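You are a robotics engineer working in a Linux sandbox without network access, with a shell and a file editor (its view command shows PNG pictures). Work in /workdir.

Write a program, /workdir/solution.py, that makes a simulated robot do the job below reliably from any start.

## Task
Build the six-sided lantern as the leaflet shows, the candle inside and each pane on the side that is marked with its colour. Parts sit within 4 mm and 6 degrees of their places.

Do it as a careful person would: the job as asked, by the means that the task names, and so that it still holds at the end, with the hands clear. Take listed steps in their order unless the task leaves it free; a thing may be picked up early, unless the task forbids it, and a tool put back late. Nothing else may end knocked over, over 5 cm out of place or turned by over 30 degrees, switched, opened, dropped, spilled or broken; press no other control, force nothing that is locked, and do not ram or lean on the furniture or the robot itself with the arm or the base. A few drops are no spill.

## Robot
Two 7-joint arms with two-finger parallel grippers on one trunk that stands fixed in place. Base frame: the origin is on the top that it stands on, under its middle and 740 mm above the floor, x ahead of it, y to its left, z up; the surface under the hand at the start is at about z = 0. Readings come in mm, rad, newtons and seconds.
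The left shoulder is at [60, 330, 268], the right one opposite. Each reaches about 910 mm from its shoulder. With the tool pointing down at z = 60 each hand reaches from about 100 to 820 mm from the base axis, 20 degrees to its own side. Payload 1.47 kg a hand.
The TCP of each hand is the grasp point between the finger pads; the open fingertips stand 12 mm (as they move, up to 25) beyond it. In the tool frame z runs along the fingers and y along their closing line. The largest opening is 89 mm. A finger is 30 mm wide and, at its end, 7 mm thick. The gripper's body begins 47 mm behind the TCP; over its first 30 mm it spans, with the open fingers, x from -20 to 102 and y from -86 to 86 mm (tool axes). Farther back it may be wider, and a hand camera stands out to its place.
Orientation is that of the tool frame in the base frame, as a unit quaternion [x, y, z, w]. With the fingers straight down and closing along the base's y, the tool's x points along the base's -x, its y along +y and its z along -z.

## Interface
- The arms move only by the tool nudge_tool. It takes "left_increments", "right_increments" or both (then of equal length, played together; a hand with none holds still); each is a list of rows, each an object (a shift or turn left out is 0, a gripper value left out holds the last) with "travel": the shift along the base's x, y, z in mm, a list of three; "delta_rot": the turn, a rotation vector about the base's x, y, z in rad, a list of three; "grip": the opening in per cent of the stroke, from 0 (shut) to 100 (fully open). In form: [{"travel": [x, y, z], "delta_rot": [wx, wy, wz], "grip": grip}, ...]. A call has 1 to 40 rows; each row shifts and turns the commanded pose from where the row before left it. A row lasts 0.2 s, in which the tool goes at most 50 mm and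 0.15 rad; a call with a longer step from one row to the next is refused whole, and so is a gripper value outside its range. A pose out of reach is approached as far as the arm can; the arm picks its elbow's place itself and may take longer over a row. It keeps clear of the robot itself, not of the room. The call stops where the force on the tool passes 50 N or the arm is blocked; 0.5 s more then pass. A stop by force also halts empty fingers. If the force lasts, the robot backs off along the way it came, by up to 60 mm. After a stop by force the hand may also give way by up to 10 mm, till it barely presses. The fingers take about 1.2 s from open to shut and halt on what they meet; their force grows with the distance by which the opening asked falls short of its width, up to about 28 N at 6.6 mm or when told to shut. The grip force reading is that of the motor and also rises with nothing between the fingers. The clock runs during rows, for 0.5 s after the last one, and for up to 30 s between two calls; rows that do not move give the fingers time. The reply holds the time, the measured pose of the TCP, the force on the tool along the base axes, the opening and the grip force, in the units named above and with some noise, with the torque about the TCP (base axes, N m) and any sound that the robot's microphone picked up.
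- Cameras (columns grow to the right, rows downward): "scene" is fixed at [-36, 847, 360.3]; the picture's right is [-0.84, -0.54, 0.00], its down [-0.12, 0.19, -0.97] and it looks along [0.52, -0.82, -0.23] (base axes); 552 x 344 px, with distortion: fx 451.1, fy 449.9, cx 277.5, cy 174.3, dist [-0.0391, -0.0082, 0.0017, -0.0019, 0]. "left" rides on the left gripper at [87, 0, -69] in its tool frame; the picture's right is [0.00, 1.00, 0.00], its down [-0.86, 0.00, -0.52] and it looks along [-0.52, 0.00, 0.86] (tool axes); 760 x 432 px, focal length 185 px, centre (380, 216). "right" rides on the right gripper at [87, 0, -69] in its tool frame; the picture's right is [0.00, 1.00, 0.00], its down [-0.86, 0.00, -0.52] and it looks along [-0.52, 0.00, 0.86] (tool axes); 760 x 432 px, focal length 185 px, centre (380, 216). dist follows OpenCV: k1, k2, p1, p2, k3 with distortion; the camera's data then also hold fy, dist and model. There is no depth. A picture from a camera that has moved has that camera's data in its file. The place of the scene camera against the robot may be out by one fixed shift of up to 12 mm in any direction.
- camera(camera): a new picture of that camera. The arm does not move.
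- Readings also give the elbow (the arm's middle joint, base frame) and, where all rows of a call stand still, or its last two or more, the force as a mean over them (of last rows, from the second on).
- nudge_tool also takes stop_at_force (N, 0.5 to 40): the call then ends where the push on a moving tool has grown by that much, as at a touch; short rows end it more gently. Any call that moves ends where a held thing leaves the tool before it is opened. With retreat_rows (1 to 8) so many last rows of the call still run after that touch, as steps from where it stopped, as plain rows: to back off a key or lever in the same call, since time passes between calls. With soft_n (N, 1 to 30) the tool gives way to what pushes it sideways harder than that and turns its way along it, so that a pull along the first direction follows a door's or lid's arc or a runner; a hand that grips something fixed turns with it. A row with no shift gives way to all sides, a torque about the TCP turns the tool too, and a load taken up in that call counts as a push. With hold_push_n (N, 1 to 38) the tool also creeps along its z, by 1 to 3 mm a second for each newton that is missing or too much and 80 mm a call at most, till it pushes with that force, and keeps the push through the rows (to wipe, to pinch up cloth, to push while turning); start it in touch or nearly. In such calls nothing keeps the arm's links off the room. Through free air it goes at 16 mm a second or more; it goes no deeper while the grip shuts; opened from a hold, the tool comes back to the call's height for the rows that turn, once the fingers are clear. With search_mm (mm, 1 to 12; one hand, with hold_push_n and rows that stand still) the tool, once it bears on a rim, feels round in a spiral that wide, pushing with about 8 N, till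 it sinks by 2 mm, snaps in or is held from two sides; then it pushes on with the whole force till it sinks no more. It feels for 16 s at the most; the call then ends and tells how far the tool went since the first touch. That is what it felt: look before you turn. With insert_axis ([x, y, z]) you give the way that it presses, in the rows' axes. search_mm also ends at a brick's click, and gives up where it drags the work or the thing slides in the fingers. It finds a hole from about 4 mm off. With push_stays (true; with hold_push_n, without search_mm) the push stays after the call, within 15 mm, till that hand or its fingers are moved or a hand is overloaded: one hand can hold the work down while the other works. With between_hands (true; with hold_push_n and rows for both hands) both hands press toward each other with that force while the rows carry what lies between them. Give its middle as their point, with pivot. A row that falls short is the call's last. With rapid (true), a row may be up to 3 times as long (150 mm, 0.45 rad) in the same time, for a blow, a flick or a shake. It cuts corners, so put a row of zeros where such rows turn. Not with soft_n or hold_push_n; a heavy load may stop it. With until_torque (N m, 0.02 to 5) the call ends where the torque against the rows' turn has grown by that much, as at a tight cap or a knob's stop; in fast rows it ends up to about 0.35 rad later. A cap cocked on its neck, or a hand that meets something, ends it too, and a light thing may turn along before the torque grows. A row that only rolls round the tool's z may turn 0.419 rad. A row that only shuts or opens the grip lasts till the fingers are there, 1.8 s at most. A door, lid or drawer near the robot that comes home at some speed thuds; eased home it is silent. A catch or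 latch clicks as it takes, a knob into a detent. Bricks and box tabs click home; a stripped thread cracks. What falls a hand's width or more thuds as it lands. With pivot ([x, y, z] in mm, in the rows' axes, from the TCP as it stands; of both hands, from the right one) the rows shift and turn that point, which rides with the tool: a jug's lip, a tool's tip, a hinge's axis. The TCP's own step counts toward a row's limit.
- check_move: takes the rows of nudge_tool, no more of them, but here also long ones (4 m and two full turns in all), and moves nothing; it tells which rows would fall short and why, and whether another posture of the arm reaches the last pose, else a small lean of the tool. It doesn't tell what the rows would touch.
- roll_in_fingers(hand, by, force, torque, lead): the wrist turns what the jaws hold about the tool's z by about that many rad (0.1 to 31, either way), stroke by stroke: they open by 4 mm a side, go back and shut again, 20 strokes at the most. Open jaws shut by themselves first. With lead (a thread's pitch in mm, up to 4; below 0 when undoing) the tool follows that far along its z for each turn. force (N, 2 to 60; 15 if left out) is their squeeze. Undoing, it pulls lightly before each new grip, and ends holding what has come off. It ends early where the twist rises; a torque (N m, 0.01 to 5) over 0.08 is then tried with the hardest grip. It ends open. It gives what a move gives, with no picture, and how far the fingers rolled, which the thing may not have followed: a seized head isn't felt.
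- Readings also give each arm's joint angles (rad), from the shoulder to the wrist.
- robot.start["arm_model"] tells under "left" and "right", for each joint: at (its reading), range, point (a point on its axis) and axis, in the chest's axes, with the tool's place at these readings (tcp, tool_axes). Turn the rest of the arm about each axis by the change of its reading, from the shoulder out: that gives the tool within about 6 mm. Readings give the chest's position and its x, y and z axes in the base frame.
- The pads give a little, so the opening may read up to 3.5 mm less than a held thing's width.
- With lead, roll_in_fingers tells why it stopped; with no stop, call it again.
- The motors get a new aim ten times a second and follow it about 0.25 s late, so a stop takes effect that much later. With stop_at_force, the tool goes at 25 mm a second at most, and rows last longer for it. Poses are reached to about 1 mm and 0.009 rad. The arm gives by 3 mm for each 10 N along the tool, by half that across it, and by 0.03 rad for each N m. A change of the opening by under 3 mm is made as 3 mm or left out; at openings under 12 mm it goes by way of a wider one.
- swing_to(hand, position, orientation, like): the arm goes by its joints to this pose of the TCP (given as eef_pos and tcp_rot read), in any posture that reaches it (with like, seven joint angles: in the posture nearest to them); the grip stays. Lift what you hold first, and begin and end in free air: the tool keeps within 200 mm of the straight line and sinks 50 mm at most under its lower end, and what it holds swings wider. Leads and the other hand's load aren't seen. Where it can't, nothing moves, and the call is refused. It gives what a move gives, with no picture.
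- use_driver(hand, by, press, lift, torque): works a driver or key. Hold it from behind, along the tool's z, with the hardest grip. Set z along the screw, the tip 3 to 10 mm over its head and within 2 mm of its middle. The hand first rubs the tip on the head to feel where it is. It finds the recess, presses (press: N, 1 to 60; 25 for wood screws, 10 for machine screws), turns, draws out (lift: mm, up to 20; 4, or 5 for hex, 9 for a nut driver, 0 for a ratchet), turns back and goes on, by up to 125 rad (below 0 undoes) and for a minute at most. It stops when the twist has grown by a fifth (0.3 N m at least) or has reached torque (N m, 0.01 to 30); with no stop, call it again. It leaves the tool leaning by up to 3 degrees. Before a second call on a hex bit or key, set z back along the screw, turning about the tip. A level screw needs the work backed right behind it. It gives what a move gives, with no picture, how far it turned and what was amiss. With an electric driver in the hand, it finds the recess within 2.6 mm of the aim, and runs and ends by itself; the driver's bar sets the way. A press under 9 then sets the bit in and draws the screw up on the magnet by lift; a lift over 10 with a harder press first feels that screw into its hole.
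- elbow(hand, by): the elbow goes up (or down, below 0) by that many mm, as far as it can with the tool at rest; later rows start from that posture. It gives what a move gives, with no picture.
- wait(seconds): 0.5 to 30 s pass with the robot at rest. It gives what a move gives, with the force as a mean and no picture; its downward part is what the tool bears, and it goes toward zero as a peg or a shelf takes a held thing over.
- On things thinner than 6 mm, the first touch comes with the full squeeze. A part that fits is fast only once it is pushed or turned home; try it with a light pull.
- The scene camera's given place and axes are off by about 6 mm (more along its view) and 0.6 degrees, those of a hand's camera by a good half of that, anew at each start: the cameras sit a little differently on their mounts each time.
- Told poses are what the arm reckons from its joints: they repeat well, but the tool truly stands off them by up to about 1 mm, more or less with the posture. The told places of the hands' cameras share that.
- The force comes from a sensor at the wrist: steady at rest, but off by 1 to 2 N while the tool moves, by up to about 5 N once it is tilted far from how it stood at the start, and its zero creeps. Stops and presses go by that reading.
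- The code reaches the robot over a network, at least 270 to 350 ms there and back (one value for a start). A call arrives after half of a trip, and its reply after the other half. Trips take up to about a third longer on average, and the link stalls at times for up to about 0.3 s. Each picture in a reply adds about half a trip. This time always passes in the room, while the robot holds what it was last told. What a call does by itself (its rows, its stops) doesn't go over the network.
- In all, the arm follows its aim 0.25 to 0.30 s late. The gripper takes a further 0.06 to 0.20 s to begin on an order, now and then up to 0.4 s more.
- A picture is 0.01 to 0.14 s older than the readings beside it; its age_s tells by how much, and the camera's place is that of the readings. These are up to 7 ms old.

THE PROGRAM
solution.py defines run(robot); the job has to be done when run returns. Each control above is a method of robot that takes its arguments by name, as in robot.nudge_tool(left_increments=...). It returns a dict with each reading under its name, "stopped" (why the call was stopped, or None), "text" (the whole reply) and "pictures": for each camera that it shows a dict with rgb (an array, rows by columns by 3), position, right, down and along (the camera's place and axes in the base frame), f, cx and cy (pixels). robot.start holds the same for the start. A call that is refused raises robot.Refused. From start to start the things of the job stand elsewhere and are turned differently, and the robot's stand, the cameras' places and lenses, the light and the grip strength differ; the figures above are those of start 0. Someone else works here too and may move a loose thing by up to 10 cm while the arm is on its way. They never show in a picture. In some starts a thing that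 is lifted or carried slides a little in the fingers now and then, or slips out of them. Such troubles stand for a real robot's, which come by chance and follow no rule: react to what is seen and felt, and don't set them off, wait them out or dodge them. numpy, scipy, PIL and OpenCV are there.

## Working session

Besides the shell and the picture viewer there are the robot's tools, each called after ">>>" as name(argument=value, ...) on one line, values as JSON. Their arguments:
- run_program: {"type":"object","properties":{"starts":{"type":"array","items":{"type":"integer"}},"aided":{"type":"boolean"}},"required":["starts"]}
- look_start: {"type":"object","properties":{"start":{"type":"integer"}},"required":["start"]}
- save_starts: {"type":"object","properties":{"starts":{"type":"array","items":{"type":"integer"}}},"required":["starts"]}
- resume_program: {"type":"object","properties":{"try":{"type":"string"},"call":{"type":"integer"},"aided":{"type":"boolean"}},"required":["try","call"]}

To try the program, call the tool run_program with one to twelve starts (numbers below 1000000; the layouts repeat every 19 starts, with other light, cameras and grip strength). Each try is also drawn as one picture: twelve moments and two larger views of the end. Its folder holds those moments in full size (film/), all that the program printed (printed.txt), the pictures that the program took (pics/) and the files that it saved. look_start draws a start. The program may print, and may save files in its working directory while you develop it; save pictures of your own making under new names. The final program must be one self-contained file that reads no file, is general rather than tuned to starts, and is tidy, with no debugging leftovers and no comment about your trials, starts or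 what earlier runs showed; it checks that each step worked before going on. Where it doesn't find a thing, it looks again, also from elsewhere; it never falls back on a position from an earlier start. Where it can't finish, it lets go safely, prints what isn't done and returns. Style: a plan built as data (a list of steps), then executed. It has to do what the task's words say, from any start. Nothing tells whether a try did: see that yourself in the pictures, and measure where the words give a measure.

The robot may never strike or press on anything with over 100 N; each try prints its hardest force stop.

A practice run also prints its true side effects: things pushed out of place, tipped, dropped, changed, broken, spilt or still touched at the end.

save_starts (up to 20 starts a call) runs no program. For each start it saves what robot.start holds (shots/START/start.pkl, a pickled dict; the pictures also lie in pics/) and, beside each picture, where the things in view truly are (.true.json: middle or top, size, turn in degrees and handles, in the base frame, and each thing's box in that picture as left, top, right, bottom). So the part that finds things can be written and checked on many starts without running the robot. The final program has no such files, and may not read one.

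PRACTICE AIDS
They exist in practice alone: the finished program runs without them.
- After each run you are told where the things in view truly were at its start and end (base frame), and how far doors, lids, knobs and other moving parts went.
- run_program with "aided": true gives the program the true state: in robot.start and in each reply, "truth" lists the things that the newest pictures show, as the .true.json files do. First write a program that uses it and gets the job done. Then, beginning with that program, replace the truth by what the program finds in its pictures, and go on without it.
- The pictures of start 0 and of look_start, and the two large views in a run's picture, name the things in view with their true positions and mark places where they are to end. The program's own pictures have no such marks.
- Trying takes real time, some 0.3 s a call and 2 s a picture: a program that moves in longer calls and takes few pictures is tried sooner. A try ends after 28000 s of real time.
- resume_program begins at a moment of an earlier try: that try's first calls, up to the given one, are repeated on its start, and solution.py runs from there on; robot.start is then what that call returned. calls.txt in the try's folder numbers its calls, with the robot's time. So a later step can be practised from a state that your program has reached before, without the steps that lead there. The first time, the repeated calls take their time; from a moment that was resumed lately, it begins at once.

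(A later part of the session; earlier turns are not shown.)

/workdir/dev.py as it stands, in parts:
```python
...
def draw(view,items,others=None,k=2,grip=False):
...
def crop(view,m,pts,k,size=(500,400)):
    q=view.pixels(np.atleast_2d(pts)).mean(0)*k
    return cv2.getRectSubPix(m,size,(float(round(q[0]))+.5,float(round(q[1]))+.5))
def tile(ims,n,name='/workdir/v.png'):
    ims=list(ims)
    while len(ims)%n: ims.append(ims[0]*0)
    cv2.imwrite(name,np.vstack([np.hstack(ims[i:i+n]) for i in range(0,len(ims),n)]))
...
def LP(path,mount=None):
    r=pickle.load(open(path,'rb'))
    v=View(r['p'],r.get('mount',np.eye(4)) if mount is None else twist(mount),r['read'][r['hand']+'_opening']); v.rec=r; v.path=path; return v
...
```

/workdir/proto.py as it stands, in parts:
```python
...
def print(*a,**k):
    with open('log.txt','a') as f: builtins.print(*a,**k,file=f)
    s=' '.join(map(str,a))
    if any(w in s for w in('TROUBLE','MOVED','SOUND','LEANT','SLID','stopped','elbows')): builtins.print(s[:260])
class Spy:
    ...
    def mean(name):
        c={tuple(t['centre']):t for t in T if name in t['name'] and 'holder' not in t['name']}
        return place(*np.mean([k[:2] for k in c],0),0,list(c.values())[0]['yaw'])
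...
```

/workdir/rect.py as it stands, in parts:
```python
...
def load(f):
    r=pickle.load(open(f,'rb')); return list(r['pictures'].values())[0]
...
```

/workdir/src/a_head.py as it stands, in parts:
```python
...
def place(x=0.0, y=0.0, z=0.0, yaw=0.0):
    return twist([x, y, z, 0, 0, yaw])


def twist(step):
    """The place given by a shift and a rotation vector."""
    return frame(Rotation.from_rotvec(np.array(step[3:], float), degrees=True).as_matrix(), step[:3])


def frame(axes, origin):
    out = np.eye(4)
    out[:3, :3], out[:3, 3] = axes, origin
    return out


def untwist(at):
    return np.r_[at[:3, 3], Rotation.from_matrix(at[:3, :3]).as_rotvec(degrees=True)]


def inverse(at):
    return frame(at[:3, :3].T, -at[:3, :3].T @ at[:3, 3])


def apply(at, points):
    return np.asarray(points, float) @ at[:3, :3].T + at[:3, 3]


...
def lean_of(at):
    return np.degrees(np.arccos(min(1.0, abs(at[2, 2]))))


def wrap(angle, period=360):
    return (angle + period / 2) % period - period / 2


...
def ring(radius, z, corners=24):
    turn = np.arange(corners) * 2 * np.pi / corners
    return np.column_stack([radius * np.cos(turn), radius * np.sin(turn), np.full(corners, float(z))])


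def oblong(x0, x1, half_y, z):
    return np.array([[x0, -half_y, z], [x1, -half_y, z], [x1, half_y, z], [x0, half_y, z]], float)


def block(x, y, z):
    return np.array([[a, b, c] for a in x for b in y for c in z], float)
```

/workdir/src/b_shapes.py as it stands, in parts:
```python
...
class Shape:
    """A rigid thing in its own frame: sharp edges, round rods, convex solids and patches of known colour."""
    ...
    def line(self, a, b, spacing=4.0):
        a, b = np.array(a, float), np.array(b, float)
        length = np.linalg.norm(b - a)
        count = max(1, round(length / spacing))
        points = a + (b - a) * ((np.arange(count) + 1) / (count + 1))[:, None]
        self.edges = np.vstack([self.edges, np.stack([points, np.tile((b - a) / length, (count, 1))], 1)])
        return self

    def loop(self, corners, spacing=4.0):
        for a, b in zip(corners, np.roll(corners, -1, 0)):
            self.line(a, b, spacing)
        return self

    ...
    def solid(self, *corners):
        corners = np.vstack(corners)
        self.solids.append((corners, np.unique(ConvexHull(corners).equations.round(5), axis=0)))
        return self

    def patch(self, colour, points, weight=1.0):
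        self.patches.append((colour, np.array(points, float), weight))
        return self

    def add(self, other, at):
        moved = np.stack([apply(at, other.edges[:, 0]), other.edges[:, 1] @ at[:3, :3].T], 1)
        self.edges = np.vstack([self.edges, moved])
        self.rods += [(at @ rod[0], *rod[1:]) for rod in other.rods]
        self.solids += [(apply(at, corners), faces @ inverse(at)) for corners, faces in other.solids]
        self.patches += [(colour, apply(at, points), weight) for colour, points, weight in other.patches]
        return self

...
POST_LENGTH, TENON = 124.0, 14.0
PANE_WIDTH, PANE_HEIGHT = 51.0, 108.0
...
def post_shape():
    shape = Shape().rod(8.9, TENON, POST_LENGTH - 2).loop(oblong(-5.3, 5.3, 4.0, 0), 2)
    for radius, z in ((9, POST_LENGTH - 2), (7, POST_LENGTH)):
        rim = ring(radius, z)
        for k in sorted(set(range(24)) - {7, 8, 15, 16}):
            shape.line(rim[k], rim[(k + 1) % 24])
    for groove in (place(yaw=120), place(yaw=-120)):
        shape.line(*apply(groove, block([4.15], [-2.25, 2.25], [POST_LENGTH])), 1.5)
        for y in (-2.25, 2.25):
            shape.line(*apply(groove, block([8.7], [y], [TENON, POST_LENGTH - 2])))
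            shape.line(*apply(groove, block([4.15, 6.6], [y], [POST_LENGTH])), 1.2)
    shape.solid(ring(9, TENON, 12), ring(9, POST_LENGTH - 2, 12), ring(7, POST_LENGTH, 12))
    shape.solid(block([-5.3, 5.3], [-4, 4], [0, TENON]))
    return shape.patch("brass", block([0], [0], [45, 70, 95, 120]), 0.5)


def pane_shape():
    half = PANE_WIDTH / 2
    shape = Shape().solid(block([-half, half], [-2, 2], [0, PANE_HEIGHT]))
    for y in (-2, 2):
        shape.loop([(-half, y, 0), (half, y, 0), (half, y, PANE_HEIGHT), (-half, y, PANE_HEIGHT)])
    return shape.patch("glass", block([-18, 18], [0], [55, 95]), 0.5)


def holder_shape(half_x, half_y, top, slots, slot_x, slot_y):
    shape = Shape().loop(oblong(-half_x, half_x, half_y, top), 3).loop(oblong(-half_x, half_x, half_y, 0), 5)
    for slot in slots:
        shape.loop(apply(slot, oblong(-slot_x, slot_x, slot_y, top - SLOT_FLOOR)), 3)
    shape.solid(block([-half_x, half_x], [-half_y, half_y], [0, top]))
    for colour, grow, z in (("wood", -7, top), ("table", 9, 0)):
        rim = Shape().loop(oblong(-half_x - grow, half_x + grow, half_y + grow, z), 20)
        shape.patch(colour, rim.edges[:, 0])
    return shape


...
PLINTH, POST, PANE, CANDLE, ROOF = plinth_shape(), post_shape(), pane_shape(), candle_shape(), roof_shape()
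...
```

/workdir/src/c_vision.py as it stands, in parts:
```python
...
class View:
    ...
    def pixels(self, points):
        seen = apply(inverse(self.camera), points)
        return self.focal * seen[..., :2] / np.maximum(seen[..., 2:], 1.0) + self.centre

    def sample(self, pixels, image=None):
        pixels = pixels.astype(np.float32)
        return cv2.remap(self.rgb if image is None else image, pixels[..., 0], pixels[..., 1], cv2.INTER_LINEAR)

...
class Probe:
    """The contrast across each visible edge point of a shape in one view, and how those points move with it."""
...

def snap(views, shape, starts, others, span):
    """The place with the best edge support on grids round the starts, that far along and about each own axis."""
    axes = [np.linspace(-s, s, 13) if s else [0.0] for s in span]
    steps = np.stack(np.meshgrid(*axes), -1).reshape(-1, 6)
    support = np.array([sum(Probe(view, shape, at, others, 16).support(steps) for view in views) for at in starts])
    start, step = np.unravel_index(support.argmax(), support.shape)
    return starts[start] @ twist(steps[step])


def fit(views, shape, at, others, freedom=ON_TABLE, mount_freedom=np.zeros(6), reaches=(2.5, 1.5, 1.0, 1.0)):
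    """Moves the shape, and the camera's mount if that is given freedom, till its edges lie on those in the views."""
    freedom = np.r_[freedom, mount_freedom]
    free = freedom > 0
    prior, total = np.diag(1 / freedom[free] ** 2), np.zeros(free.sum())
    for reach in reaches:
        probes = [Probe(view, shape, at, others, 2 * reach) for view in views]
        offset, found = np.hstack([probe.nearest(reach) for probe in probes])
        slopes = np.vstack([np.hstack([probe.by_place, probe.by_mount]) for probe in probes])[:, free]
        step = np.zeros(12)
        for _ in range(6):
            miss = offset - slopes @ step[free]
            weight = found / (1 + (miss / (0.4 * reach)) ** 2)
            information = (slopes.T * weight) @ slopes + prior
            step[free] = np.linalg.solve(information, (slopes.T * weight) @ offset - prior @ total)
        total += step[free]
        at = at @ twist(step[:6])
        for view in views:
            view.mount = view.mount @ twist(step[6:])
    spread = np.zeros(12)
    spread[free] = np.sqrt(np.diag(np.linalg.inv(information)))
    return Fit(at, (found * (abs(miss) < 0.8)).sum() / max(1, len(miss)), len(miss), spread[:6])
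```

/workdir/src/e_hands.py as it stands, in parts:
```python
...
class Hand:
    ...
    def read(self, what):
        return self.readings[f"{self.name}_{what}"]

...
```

View /workdir/v.png

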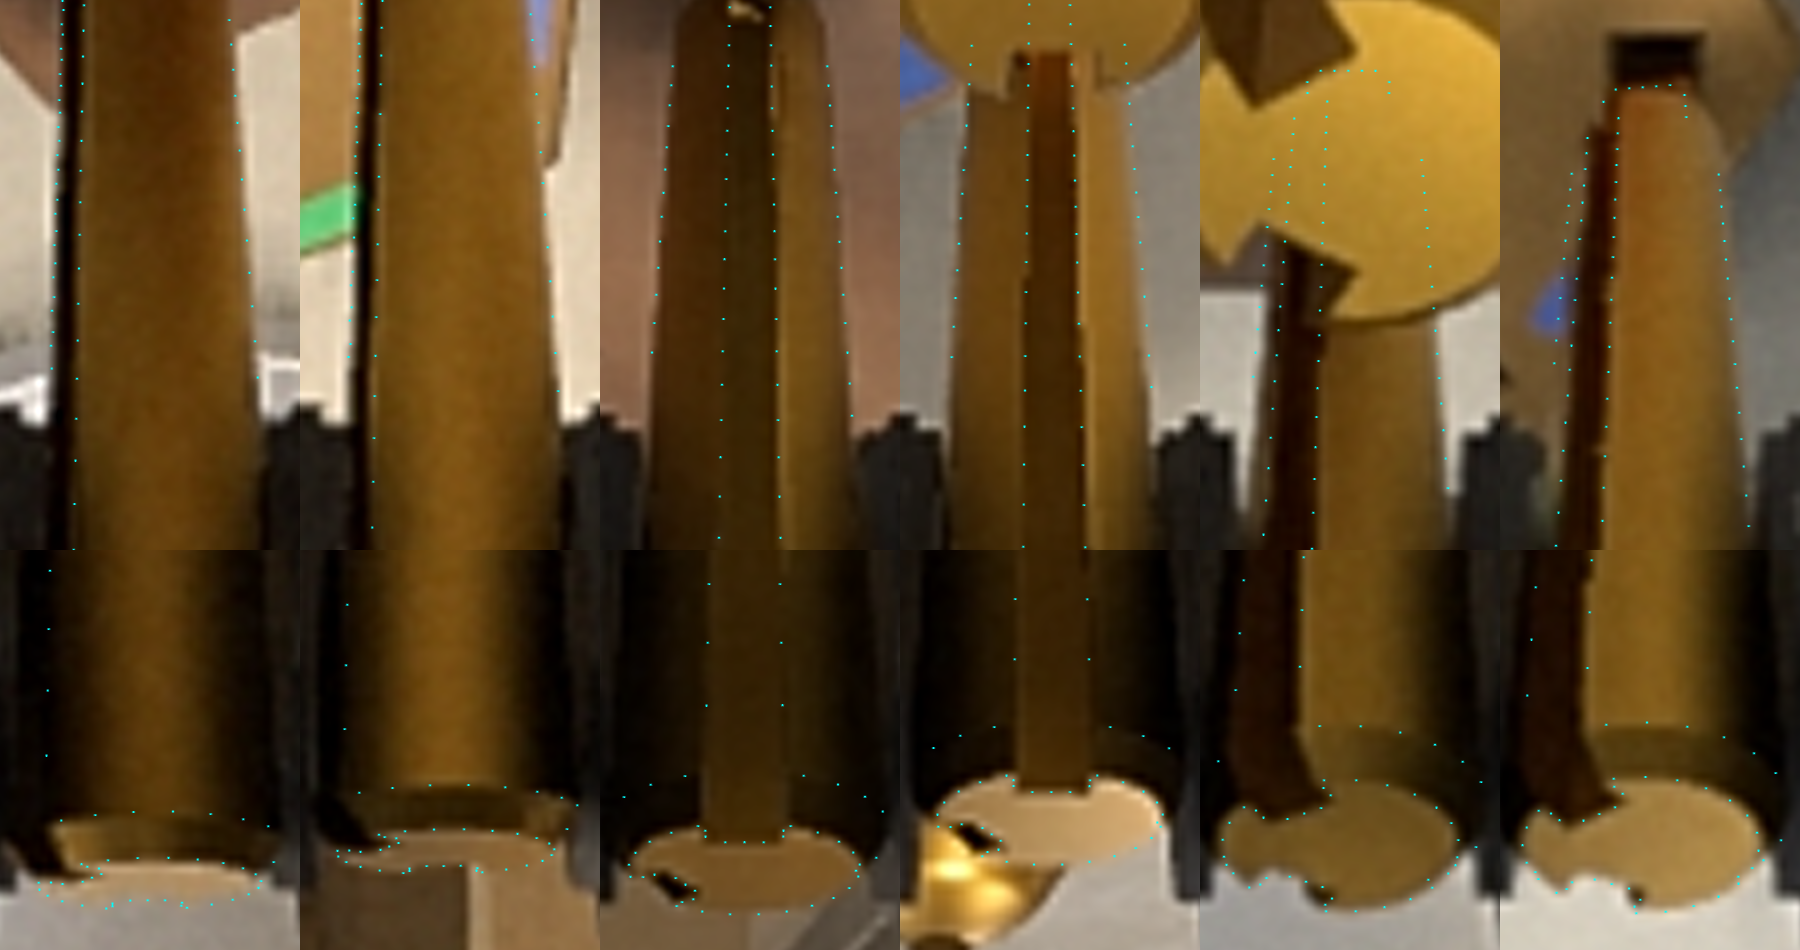

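```bash
cd /workdir && cat > t12.py <<'E'
exec(open('t11.py').read().split('E=[]')[0])
import collections
R=collections.defaultdict(list); ims=[]
for c in D:
    if c['kind']!='post' or len(c['pics'])<3 or abs(c['pics'][2]['centre']-c['pics'][0]['centre'])[2]>1.2 or lean_of(c['held'])>3: continue
    h0=c['held'].copy(); ax=apply(h0,[0,0,107]); h0[:3,3]-=ax*[1,1,0]
    for r in c['pics'][1:3]:
        v=LP(r['f']); s=Shape().add(POST,h0); f=fit([v],s,snap([v],s,[v.tool],Shape(),[1.5,1.5,2,0,0,0]),Shape(),np.array([1,1,3,.3,.01,.01]),reaches=(1.5,1,1))
        at=f.at@h0; k=abs(round(c['pics'][0]['yaw']/30)*30)
        p=apply(f.at,apply(h0,[0,0,0])+[5,0,0]); q=v.pixels(p)
        u=np.arange(-6,8.1,.5); prof=v.sample((q+np.stack(np.meshgrid(np.arange(-2,2.1),u),-1)))
        g=np.linalg.norm(np.gradient(prof.mean(1),axis=0),axis=1); R[k].append(g/g.max())
        R['x'].append(untwist(inverse(v.tool)@f.at)[:3])
        if len(ims)<32 and r['tag']=='place_hi': ims.append(crop(v,draw(v,[(Shape().add(POST,np.eye(4)).loop(ring(9,14),2),at)],k=10),p,10,(230,200)))
print(np.percentile(R.pop('x'),[10,50,90],axis=0)); print(u)
for k in sorted(R): print(k,len(R[k]),(np.mean(R[k],0)*10).round().astype(int))
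tile(ims,8)
E
python t12.py post
```

```text
[[-1.37 -0.44 -1.05]
 [-0.73 -0.16 -0.58]
 [ 0.08  0.51 -0.15]]
[-6.  -5.5 -5.  -4.5 -4.  -3.5 -3.  -2.5 -2.  -1.5 -1.  -0.5  0.   0.5  1.   1.5  2.   2.5  3.   3.5  4.   4.5  5.   5.5  6.   6.5  7.   7.5  8. ]
0 12 [5 4 2 2 1 1 1 2 3 4 5 7 6 5 4 3 3 2 1 1 0 0 1 0 0 0 0 0 1]
60 16 [4 4 3 3 3 2 2 2 1 2 2 3 4 5 5 4 3 2 1 1 2 3 4 5 3 3 2 2 2]
90 12 [5 4 4 3 2 1 1 1 1 0 1 2 3 5 8 7 5 3 1 1 0 0 0 0 0 0 0 0 0]
120 34 [5 5 5 4 4 4 4 3 3 3 3 4 5 5 5 5 5 4 2 1 1 1 0 0 0 0 0 0 0]
180 24 [4 5 5 4 4 2 1 1 2 3 5 8 9 6 4 2 1 1 1 1 0 0 0 0 0 0 0 0 0]
```

View /workdir/v.png

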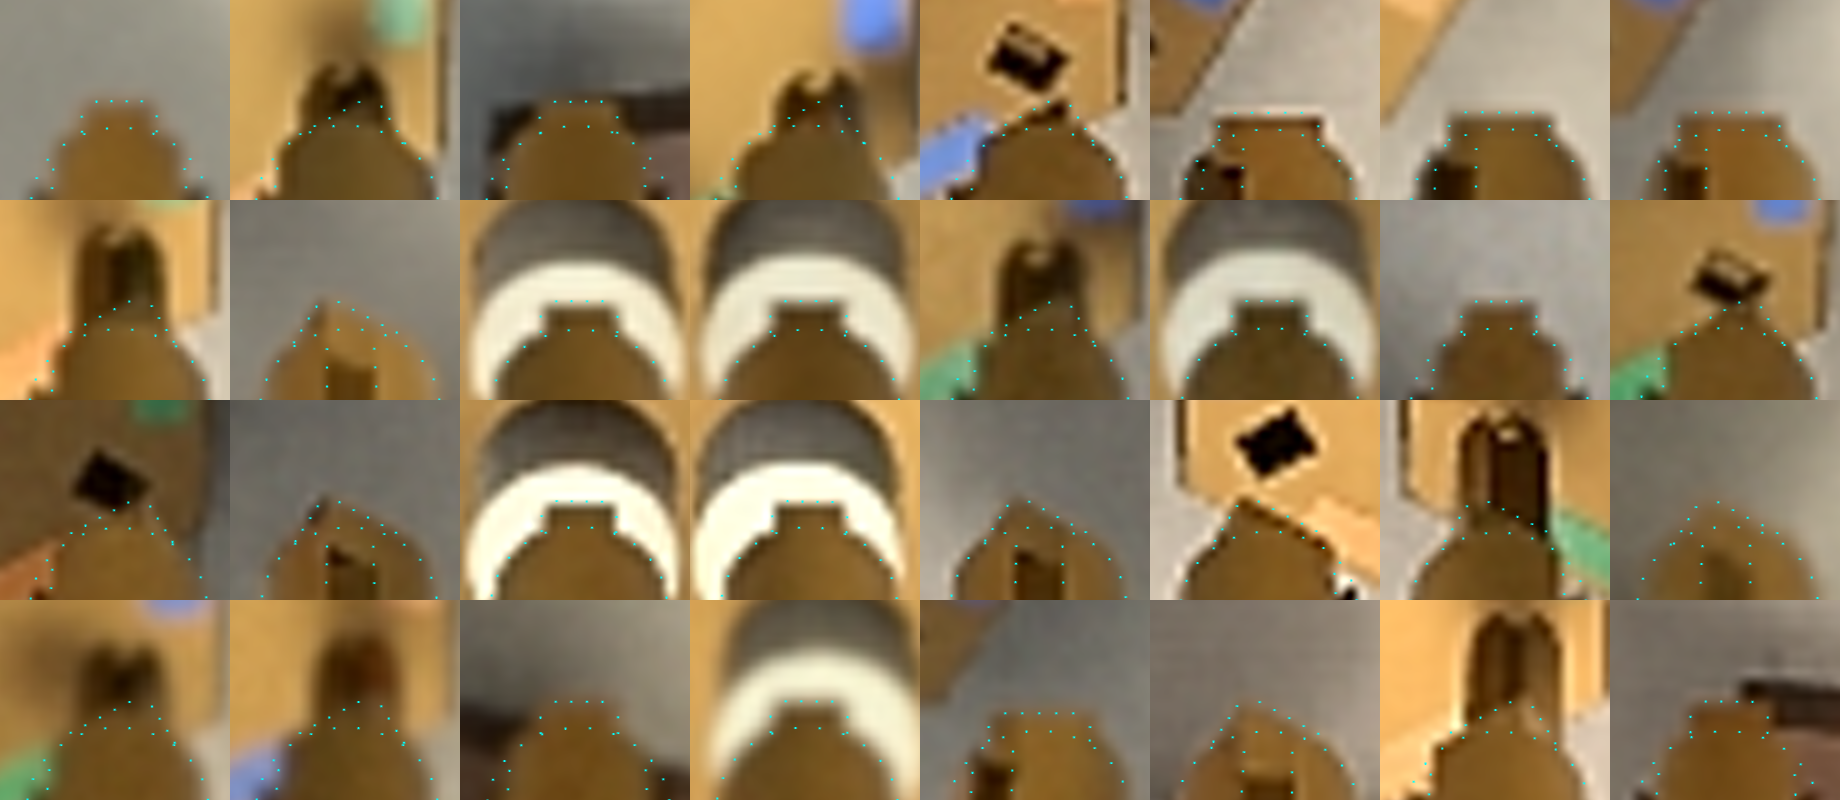

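```bash
cd /workdir && python - <<'E'
s=open('src/b_shapes.py').read()
s=s.replace("POST_LENGTH - 2).loop(oblong(-5.3, 5.3, 4.0, 0), 2)\n    for radius, z in ((9, POST_LENGTH - 2), (7, POST_LENGTH)):","POST_LENGTH - 2).loop(oblong(-5.3, 5.3, 4.0, 0), 1.5)\n    for radius, z in ((8.9, TENON), (9, POST_LENGTH - 2), (7, POST_LENGTH)):")
a=s.index('def pane_shape():'); b=s.index('def holder_shape(')
s=s[:a]+'''def pane_shape():
    half = PANE_WIDTH / 2
    shape = Shape().solid(block([-half, half], [-2, 2], [0, PANE_HEIGHT]))
    for y in (-2, 2):
        shape.loop([(-half, y, 0), (half, y, 0), (half, y, PANE_HEIGHT), (-half, y, PANE_HEIGHT)])
    for corner in block([-half, half], [0], [0, PANE_HEIGHT]):
        shape.line(corner - [0, 1.6, 0], corner + [0, 1.6, 0], 0.5)
    return shape.patch("glass", block([-18, 18], [0], [55, 95]), 0.5)


'''+s[b:]
open('src/b_shapes.py','w').write(s)
s=open('src/c_vision.py').read()
a=s.index('def snap('); b=s.index('def fit(')
s=s[:a]+'''def snap(views, shape, starts, others, span, toll=0.0):
    """The place with the best edge support on grids round the starts, that far along and about each own axis."""
    shares = np.stack(np.meshgrid(*(np.linspace(-1, 1, 13) if s else [0.0] for s in span)), -1).reshape(-1, 6)
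    support = np.array([sum(Probe(view, shape, at, others, 16).support(shares * span) for view in views)
                        for at in starts]) - toll * np.sqrt(abs(shares)).sum(1)
    start, step = np.unravel_index(support.argmax(), support.shape)
    return starts[start] @ twist(shares[step] * span)


'''+s[b:]
open('src/c_vision.py','w').write(s)
E
cat > t11.py <<'E'
exec(open('dev.py').read())
import time
D=pickle.load(open('held.pkl','rb'))
K=sys.argv[1]; S=dict(post=POST,pane=PANE,votive=CANDLE,roof=ROOF)[K]; DEP=dict(post=107,pane=90,votive=42,roof=95)[K]
def hold(v,S,held):
    s=Shape().add(S,held); up=(v.tool@held)[:3,2]
    starts=[frame(v.tool[:3,:3],v.tool[:3,3]+up*d) for d in range(-32,5,4)]
    at=snap([v],s,starts,Shape(),[0,1.5,2,0,0,0])
    tw=K in('post','roof')
    at=snap([v],s,[at],Shape(),[0,0,1.5,0,3,9*tw],toll=3)
    f=fit([v],s,at,Shape(),np.array([1,1,3,.3,.3,3*tw]),reaches=(1.5,1,1))
    return inverse(v.tool)@f.at@held,f
def nominal(c):
    h0=c['held'].copy(); h0[:3,3]-=apply(h0,[0,0,DEP])*[1,1,0]; return h0
E=[];t=time.time();n=0
for c in D:
    if c['kind']!=K: continue
    h0=nominal(c); R=[]
    for r in c['pics'][1:3]:
        v=LP(r['f']); h,f=hold(v,S,h0); d=untwist(inverse(h0)@h); foot=h[:3,3]-h0[:3,3]
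        dz=r['centre'][2]-c['pics'][0]['centre'][2]; dy=wrap(r['yaw']-c['pics'][0]['yaw'])
        R.append([*foot,d[5],d[5]-dy,foot[2]-dz,f.share,np.hypot(*d[3:5])])
        if (abs(d[5]-dy)>2.2 and K!='votive') or abs(foot[2]-dz)>2.5 or dz>4 or abs(foot[0])>2.2:
            n+=1
            if n<16: print(r['f'][14:-4],r['tag'],round(c['pics'][0]['yaw']),'foot',foot,'yaw %.1f/%.1f dz %.1f'%(d[5],dy,dz),'sh %.2f'%f.share,d[3:5].round(1))
    if len(R)==2: E.append(R)
E=np.array(E); mad=lambda a:np.percentile(abs(a),[50,90],axis=0)
print(n,len(E),np.median(E[:,0],0),mad(E[:,0]-np.median(E[:,0],0)),'mid-hi',mad(E[:,1]-E[:,0]),sep='\n'); print(np.percentile(E[:,:,6],[1,10,50]))
E
for k in post pane votive roof; do echo == $k; python t11.py $k; done
```

```text
== post
014_start1/p173 place_hi 120 foot [-2.2   0.54  2.55] yaw 0.3/2.9 dz 3.0 sh 0.91 [-1.4  0.8]
014_start2/p156 place_mid 121 foot [ 0.38 -0.28 -1.07] yaw 12.7/-0.2 dz 0.2 sh 0.86 [0. 0.]
015_start12/p096 place_hi 119 foot [-1.13 -0.19  0.77] yaw -0.1/2.7 dz 1.2 sh 0.90 [-0.5  0.1]
015_start12/p098 place_mid 119 foot [-0.94 -0.34  0.67] yaw 0.1/2.6 dz 1.5 sh 0.91 [-0.4  0.1]
015_start14/p080 place_mid 90 foot [-2.63 -0.46 -0.24] yaw 0.7/0.4 dz -0.2 sh 0.78 [-1.1 -0. ]
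015_start14/p162 place_hi 120 foot [-0.04 -0.32 -1.27] yaw 9.8/0.5 dz 0.0 sh 0.78 [-0.1 -0. ]
015_start3/p073 place_hi -180 foot [-0.14 -0.12 -1.22] yaw 2.5/-0.3 dz -0.2 sh 0.93 [ 0.6 -0. ]
015_start3/p075 place_mid -180 foot [-0.17  0.03 -1.18] yaw 2.2/-0.3 dz -0.2 sh 0.95 [ 0.6 -0. ]
015_start3/p097 place_hi -179 foot [-1.02  0.16 -1.29] yaw 2.1/-0.3 dz 0.2 sh 0.95 [0.5 0.4]
015_start3/p099 place_mid -179 foot [-0.75  0.13 -1.42] yaw 2.0/-0.3 dz 0.2 sh 0.93 [0.5 0.4]
015_start3/p127 place_hi 120 foot [ 0.24  0.18 24.5 ] yaw 7.8/6.1 dz 24.7 sh 0.89 [0.2 0.2]
015_start3/p129 place_mid 120 foot [ 0.55  0.19 24.38] yaw 9.7/6.1 dz 24.6 sh 0.84 [0.2 0.1]
015_start6/p072 place_hi 120 foot [-0.74 -0.44 -1.06] yaw 8.4/0.4 dz 0.0 sh 0.79 [-0.1  0. ]
015_start6/p074 place_mid 120 foot [-0.55 -0.46 -1.09] yaw 9.5/0.4 dz -0.2 sh 0.78 [-0.1 -0. ]
015_start6/p123 place_hi 120 foot [-0.27 -0.54 -0.87] yaw 11.0/0.9 dz -0.1 sh 0.80 [-0.  0.]
16
85
[-0.39 -0.05 -0.9  -0.07 -0.06 -0.77  0.92  0.2 ]
[[0.34 0.21 0.25 0.35 0.43 0.3  0.03 0.12]
 [0.87 0.54 0.72 1.26 1.86 0.62 0.07 0.45]]
mid-hi
[[0.36 0.06 0.11 0.17 0.35 0.35 0.03 0.06]
 [1.24 0.18 0.33 0.77 1.13 0.79 0.08 0.46]]
[0.72 0.82 0.91]
== pane
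014_start1/p250 place_hi 180 foot [ 0.05  0.3  -2.97] yaw 0.0/0.4 dz -0.0 sh 0.79 [-0.3 -0. ]
014_start1/p252 place_mid 180 foot [-0.1   0.18 -2.99] yaw 0.0/0.4 dz -0.1 sh 0.92 [-0.3  0.1]
014_start1/p276 place_hi -1 foot [-0.12 -0.3  -2.4 ] yaw 0.0/0.2 dz 0.6 sh 0.78 [ 0.1 -0. ]
014_start1/p299 place_hi 0 foot [ 0.46 -0.04 -3.97] yaw 0.0/0.2 dz -0.0 sh 0.93 [0.2 0.1]
014_start1/p301 place_mid 0 foot [-0.07  0.06 -3.77] yaw 0.0/0.5 dz -0.1 sh 0.78 [ 0.2 -0. ]
014_start1/p356 place_mid 0 foot [ 0.05 -0.47 13.48] yaw -0.0/-0.1 dz 0.2 sh 0.69 [-0.1  0. ]
014_start1/p385 place_hi 180 foot [ 0.69 -0.08  3.72] yaw 0.0/-0.1 dz 6.8 sh 0.84 [-0.1 -0. ]
014_start1/p387 place_mid 180 foot [-1.22 -0.08  9.14] yaw -0.0/-0.1 dz 6.6 sh 0.76 [-0.2  0.7]
014_start2/p231 place_hi -1 foot [0.18 0.15 0.07] yaw 0.0/0.9 dz 3.3 sh 0.88 [0.2 0. ]
014_start2/p260 place_hi 0 foot [ 0.07  0.02 -4.08] yaw -0.0/0.1 dz -0.4 sh 0.85 [0.  0.1]
014_start2/p262 place_mid 0 foot [ 0.19  0.05 -4.13] yaw -0.0/0.6 dz -0.1 sh 0.90 [0.  0.1]
014_start4/p224 place_hi 0 foot [ 3.15 -0.12 20.96] yaw -0.0/-0.6 dz 19.3 sh 0.86 [-0.1 -0.1]
014_start4/p226 place_mid 0 foot [ 3.25 -0.12 21.01] yaw -0.0/-0.6 dz 19.7 sh 0.88 [-0.1 -0.1]
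014_start4/p283 place_mid 0 foot [-0.7  -0.   -3.56] yaw -0.0/0.3 dz 0.0 sh 0.84 [ 0.  -0.5]
014_start4/p332 place_hi 0 foot [-1.06  0.31  6.25] yaw -0.0/-0.5 dz 4.9 sh 0.96 [ 0.1 -0.6]
55
60
[-0.24 -0.03 -2.05  0.   -0.05 -2.15  0.89  0.15]
[[0.34 0.19 0.69 0.   0.3  0.8  0.05 0.05]
 [1.02 0.53 3.84 0.   0.69 3.07 0.1  0.41]]
mid-hi
[[0.22 0.06 0.16 0.   0.26 0.52 0.05 0.05]
 [1.36 0.19 3.78 0.   0.52 3.98 0.13 0.47]]
[0.62 0.77 0.89]
== votive
014_start1/p042 place_mid 120 foot [-0.14  0.44 29.13] yaw 0.0/-0.3 dz 0.4 sh 0.54 [0. 0.]
014_start4/p043 place_mid 180 foot [ 0.07 -0.26 33.34] yaw 0.0/5.4 dz -0.0 sh 0.50 [0. 0.]
015_start16/p042 place_hi 105 foot [ 0.46 -0.4  25.19] yaw -0.0/0.2 dz 0.4 sh 0.51 [-0.  0.]
015_start16/p044 place_mid 105 foot [ 0.98 -0.14 26.22] yaw -0.0/-0.3 dz 0.2 sh 0.70 [-0.  0.]
015_start17/p044 place_mid 180 foot [ 0.36  0.26 32.59] yaw 0.0/0.1 dz 0.5 sh 0.46 [-0.  0.]
015_start6/p044 place_hi 60 foot [-1.85 -0.06 -2.96] yaw -0.0/-0.1 dz -0.1 sh 0.54 [0.1 0.1]
015_start6/p046 place_mid 60 foot [16.5  -0.49 31.24] yaw -0.0/-0.0 dz 0.7 sh 0.24 [-0.  0.]
015_start7/p047 place_mid -30 foot [ 0.4   0.66 32.48] yaw 0.0/0.1 dz 0.3 sh 0.52 [ 0. -0.]
8
17
[ 0.06 -0.08 -1.15 -0.   -0.03 -1.35  0.79  0.06]
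[[0.16 0.28 0.24 0.   0.37 0.47 0.11 0.01]
 [0.55 0.36 1.19 0.   1.83 1.16 0.27 0.05]]
mid-hi
[[ 0.17  0.07  0.15  0.    0.08  0.37  0.07  0.03]
 [ 0.74  0.31 34.24  0.    0.53 33.43  0.31  0.07]]
[0.31 0.5  0.79]
== roof
014_start1/p413 aside 164 foot [-0.73 -0.11  4.6 ] yaw 2.3/2.1 dz 5.1 sh 0.90 [-0.1  0.4]
014_start1/p415 place_roof 164 foot [-0.93  0.04  4.97] yaw 2.3/2.1 dz 5.2 sh 0.97 [-0.   0.4]
2
9
[ 0.13 -0.04 -1.05 -0.17  0.05 -0.94  0.93  0.1 ]
[[0.27 0.09 0.24 0.18 0.15 0.4  0.03 0.06]
 [0.75 0.22 1.45 0.75 0.35 0.81 0.08 0.31]]
mid-hi
[[0.09 0.07 0.09 0.04 0.24 0.28 0.02 0.03]
 [0.21 0.18 0.3  0.25 0.44 0.71 0.03 0.07]]
[0.81 0.88 0.93]
```

```bash
cd /workdir && cat > t12.py <<'E'
exec(open('t11.py').read().split('E=[]')[0])
ims=[]
for key in sys.argv[2:]:
    c,r=[(c,r) for c in D for r in c['pics'] if key in r['f']][0]
    h0=nominal(c); v=LP(r['f']); h,f=hold(v,S,h0); dz=r['centre'][2]-c['pics'][0]['centre'][2]
    if K=='pane':
        m=draw(v,[(S,v.tool@place(z=dz)@h0)],k=7); a=crop(v,m,apply(v.tool,[[0,0,-18+dz]]),7,(180,650)); b=crop(v,m,apply(v.tool,[[25,0,85+dz]]),7,(180,250))
        ims.append(np.vstack([b,a]))
    else:
        m=draw(v,[(S,v.tool@place(z=dz)@h0)],k=3); ims.append(crop(v,m,apply(v.tool,[[0,0,10]]),3,(440,440)))
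tile(ims,10 if K=='pane' else 4)
E
python t12.py pane 014_start1/p250 014_start1/p299 014_start1/p356 014_start1/p385 014_start1/p387 014_start2/p260 014_start4/p224 014_start4/p283 014_start4/p332 015_start9/p231; cp v.png v2.png; python t12.py votive 014_start1/p042 014_start4/p043 015_start16/p042 015_start16/p044 015_start17/p044 015_start6/p044 015_start6/p046 015_start7/p047
```

```text
(no output)
```

View /workdir/v2.png

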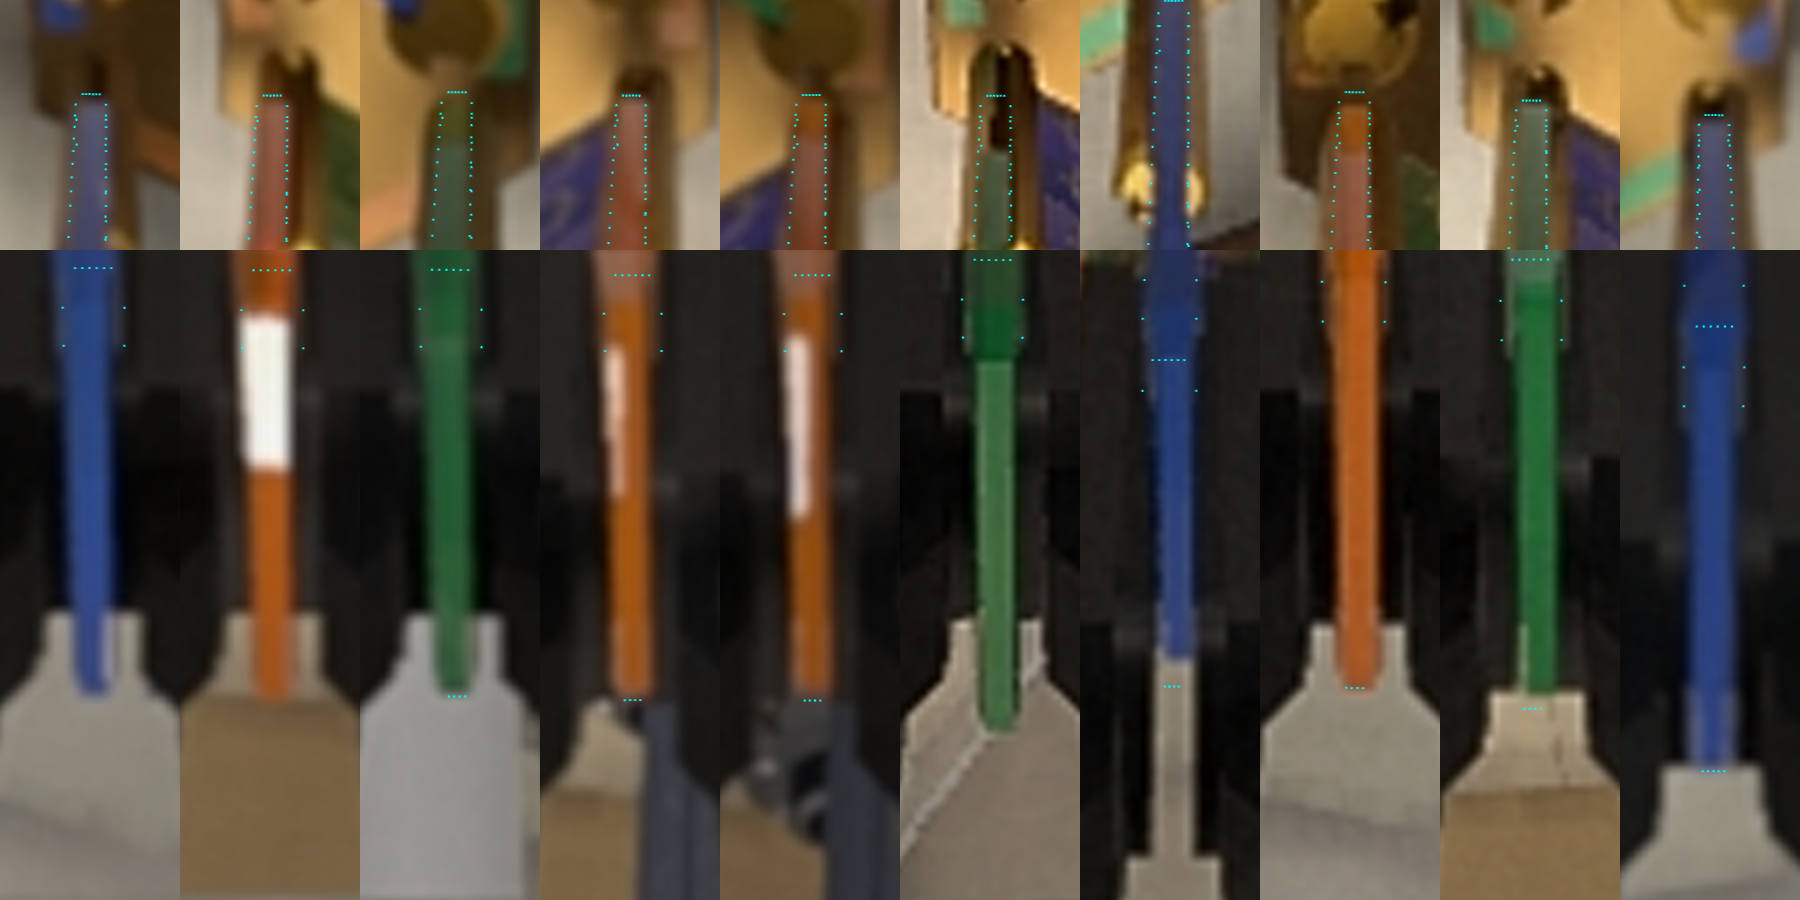

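View /workdir/v.png

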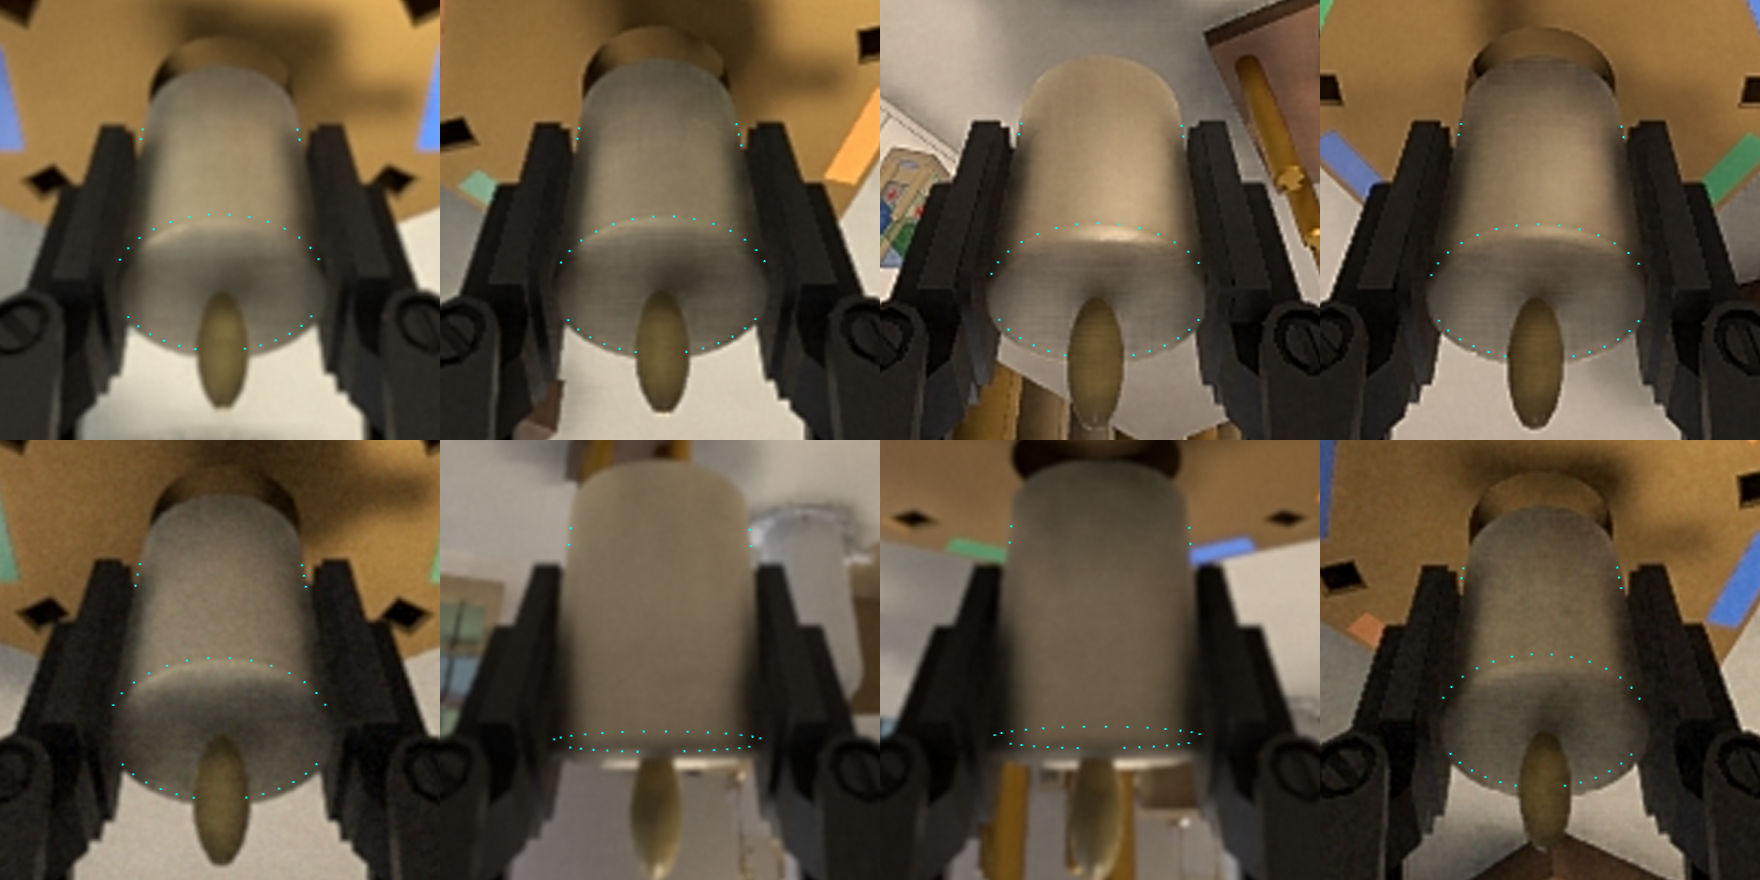

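```bash
cd /workdir && grep -h "TROUBLE slip\|TROUBLE now" runs/01[3-5]_*/log.txt | cut -c1-260; python - <<'E'
import glob,re,collections,numpy as np
S=collections.defaultdict(list)
for f in glob.glob('runs/01[45]_*/log.txt'):
    for l in open(f):
        m=re.match(r'\s+\[\d+\] (\w+) (\w+) .* share ([\d.]+) of (\d+)',l)
        if m: S[m[1],m[2]].append((float(m[3]),int(m[4])))
for k,v in sorted(S.items()):
    v=np.array(v); print(k,len(v),np.percentile(v[:,0],[0,3,10,50]).round(2),np.percentile(v[:,1],[0,10,50]))
E
grep -h "short" runs/015_start12/log.txt runs/015_start15/log.txt | cut -c1-170 | head -24; grep -h short runs/014_start2/log.txt | cut -c1-170 | sed -n 8,14p; cat runs/015_start12/last.txt | head -40 | cut -c1-300
```

```text
TROUBLE slip posts 95 gripped [194.92 330.38 261.92]
TROUBLE now {'name': 'lantern post', 'centre': [194.0, 330.0, 70.0], 'size': [18.0, 18.0, 124.0], 'yaw': -104.0, 'tilt': 0, 'foot_top_z': [8.0, 132.0]} from [195.38 330.68   8.  ]
TROUBLE slip panes 274 gripped [ 366.09 -263.46  275.44]
TROUBLE now {'name': 'green pane', 'centre': [377.0, -273.0, 66.0], 'size': [51.0, 4.0, 108.0], 'yaw': -63.0, 'tilt': 15, 'foot_top_z': [7.0, 125.0]} from [ 366.04 -263.42    8.  ]
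('after', 'plinth') 166 [0.76 0.78 0.8  0.88] [217.  426.5 513.5]
('aside', 'plinth') 9 [0.76 0.77 0.79 0.86] [246.  247.6 254. ]
('pick_mid', 'candle') 18 [0.48 0.55 0.74 0.89] [55. 56. 56.]
('pick_mid', 'panes') 61 [0.8  0.81 0.84 0.91] [ 91. 122. 207.]
('pick_mid', 'posts') 87 [0.71 0.74 0.78 0.89] [225. 291. 431.]
('pick_mid', 'roof') 9 [0.91 0.91 0.92 0.97] [140.  142.4 145. ]
('place_hi', 'plinth') 162 [0.7  0.76 0.8  0.88] [337. 432. 534.]
('place_mid', 'plinth') 162 [0.66 0.76 0.78 0.87] [233.  279.  459.5]
  aim miss [ 0.06 -0.22 16.62  0.01  0.26 -0.01]  short 12.82 F [0.2, -0.1, 0.0] [0.0, 0.02, -0.01] miss [-0.32 -0.22 12.82  0.01  0.26 -0.01]
  aim miss [-0.14 -1.2  16.93  0.16  0.3  -0.11]  short 12.13 F [0.1, 0.0, -0.3] [-0.02, 0.01, -0.01] miss [ 0.07 -0.29 12.13  0.16  0.3  -0.11]
  aim miss [ 0.81  0.79 17.66 -0.3   0.16 -0.11]  short 11.87 F [0.1, -0.1, -0.5] [0.0, 0.01, -0.01] miss [ 0.33  0.19 11.87 -0.3   0.16 -0.11]
  aim miss [-1.23 -0.22 17.21  0.1  -0.05  0.14]  short 12.82 F [0.1, 0.3, -0.2] [0.01, 0.03, -0.01] miss [-0.92 -0.13 12.81  0.1  -0.05  0.14]
  aim miss [ 1.23 -0.6  17.   -0.04  0.41 -0.37]  short -0.2 F [-0.1, 0.2, 0.5] [-0.01, 0.02, -0.01] miss [ 0.46 -0.2  -0.2  -0.04  0.41 -0.37]
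  aim miss [ 6.03  0.05 16.01 -0.24 -0.02  0.26]  short 10.71 F [-0.1, -0.6, 0.6] [-0.03, -0.01, -0.02] miss [ 3.09 -0.64 10.27 -0.14 -0.06  0.24]
  aim miss [ 6.33 -0.5  16.02  0.05  0.49  0.16]  short 10.32 F [0.4, -0.2, 0.1] [-0.05, 0.0, -0.01] miss [ 2.87 -1.01  9.95 -0.    0.36  0.1 ]
  aim miss [ 6.03  1.23 15.46 -0.06 -0.22  0.26]  short 10.79 F [-0.1, -0.6, -0.3] [-0.02, 0.0, -0.04] miss [ 3.8  -0.43 10.1   0.14 -0.19 -0.03]
  aim miss [ 4.75  0.23 16.5   0.07  0.22  0.09]  short 10.42 F [0.3, -0.5, -0.2] [-0.05, -0.02, -0.03] miss [ 1.99 -0.47 10.37  0.21  0.04 -0.08]
  aim miss [ 6.51 -0.19 15.73 -0.26 -0.02  0.15]  short 10.61 F [-0.3, -2.2, 0.5] [-0.14, 0.01, -0.04] miss [ 4.27 -0.92  9.74 -0.   -0.25 -0.  ]
  aim miss [-0.29 -0.06 16.39  0.16  0.05 -0.17]  short 12.59 F [-0.4, 0.5, 0.4] [-0.04, -0.06, 0.0] miss [ 0.38  0.02 12.59  0.16  0.05 -0.17]
  aim miss [ 0.26 -0.95 16.87 -0.26  0.01 -0.17]  short 12.56 F [-0.9, 0.8, 0.1] [-0.09, -0.12, 0.0] miss [ 0.67 -1.06 12.57 -0.26  0.01 -0.17]
  aim miss [ 0.25  1.11 16.94  0.2  -0.11 -0.17]  short 12.24 F [-1.0, 0.2, 0.2] [0.01, -0.05, 0.01] miss [ 0.7   0.68 12.24  0.16  0.05 -0.17]
  aim miss [-1.19  0.21 17.31  0.    0.    0.09]  short 14.21 F [-0.2, 0.6, 1.0] [-0.11, -0.04, 0.01] miss [-1.02  0.32 14.21  0.    0.    0.15]
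  aim miss [ 1.14  0.05 16.64  0.    0.    0.09]  short -0.46 F [-0.5, 0.6, 0.8] [-0.05, -0.09, 0.0] miss [ 0.75 -0.08 -0.46  0.    0.    0.09]
  aim miss [ 0.34 -0.   16.84 -0.34 -0.13 -0.16]  short 11.74 F [-0.3, 0.5, 0.8] [-0.1, -0.02, -0.01] miss [-0.11 -0.36 11.74 -0.25 -0.05 -0.16]
  aim miss [ 0.27 -0.78 16.85 -0.34 -0.13  0.42]  short 11.64 F [-0.3, 0.7, 0.5] [-0.08, -0.06, -0.01] miss [-0.01 -0.75 11.65 -0.34 -0.13  0.42]
  aim miss [-0.09  1.26 17.62  0.02  0.16 -0.16]  short 10.92 F [-1.1, 0.5, 0.3] [-0.03, 0.05, -0.01] miss [-0.57  0.51 10.92  0.18  0.14 -0.16]
  aim miss [-0.87  0.14 16.83 -0.18 -0.14 -0.16]  short 11.43 F [-0.6, 0.5, 0.2] [-0.12, -0.03, -0.01] miss [-0.78  0.09 11.43 -0.11 -0.23 -0.16]
  aim miss [ 1.02 -0.1  16.96 -0.09 -0.07 -0.16]  short 11.16 F [-0.4, 0.0, 0.4] [-0.14, -0.06, -0.01] miss [ 0.59 -0.61 11.16 -0.18 -0.14 -0.16]
  aim miss [  0.78   0.63 113.07  -0.22   0.42  -0.06]  short -0.33 F [0.3, 0.4, 0.6] [-0.08, 0.06, -0.01] miss [-0.11 -0.19 -0.33 -0.22  0.42 -0.06]
  aim miss [ -0.36   0.38 113.65  -0.09  -0.13   0.33]  short 107.55 F [0.4, 0.3, 0.4] [-0.03, 0.06, -0.01] miss [ -1.01   0.41 107.54  -0.09  -0.13   0.33]
  aim miss [ -0.    -0.73 113.29  -0.09  -0.13  -0.25]  short 108.18 F [0.4, 0.3, 0.3] [-0.05, 0.09, -0.02] miss [ -0.63  -0.19 108.18  -0.11  -0.02   0.22]
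  aim miss [ -0.11   0.99 112.63  -0.09  -0.13   0.33]  short 107.93 F [0.2, 0.5, 0.4] [-0.11, 0.06, 0.0] miss [ -0.53   1.51 107.93  -0.11  -0.02   0.33]
  aim miss [ -1.18   0.2  112.51  -0.13   0.09  -0.03]  short 108.11 F [0.5, 0.1, 0.1] [-0.06, 0.1, -0.01] miss [ -1.47   0.89 108.11  -0.16   0.2   -0.03]
  aim miss [  1.33   0.58 112.54  -0.13   0.09  -0.03]  short 107.84 F [0.7, 0.2, 0.2] [-0.06, 0.1, -0.01] miss [  0.82   1.29 107.84  -0.16   0.2   -0.03]
time_s: 211.1
left_eef_pos: [336.2, -37.2, 133.1]
left_tcp_rot: [0.925, -0.338, -0.161, -0.062]
left_ft_force: [0.2, -0.3, -1.2]
left_moment: [0.05, 0.04, -0.01]
left_opening: 17.6
left_gripper_force: 28.0
left_joint angles: [0.524, 0.367, 0.417, 1.852, -0.072, 1.295, 0.274]
left_elbow: [179.1, 237.0, 524.2]
right_eef_pos: [440.2, -329.6, 330.1]
right_tcp_rot: [0.999, 0.044, 0.0, 0.0]
right_ft_force: [0.3, 0.3, 0.1]
right_moment: [-0.05, 0.04, 0.01]
right_opening: 89.0
right_gripper_force: 0.1
right_joint angles: [0.007, -0.335, -0.005, 2.087, -0.002, 1.391, -0.086]
right_elbow: [13.1, -331.0, 561.9]
left joints allow a turn about the tool's z of: [4.014, -2.967]
chest position: [0.1, -0.1, 268.1]
chest axes: [[1.0, 0.0, 0.0], [0.0, 1.0, 0.0], [0.0, 0.0, 1.0]]
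```

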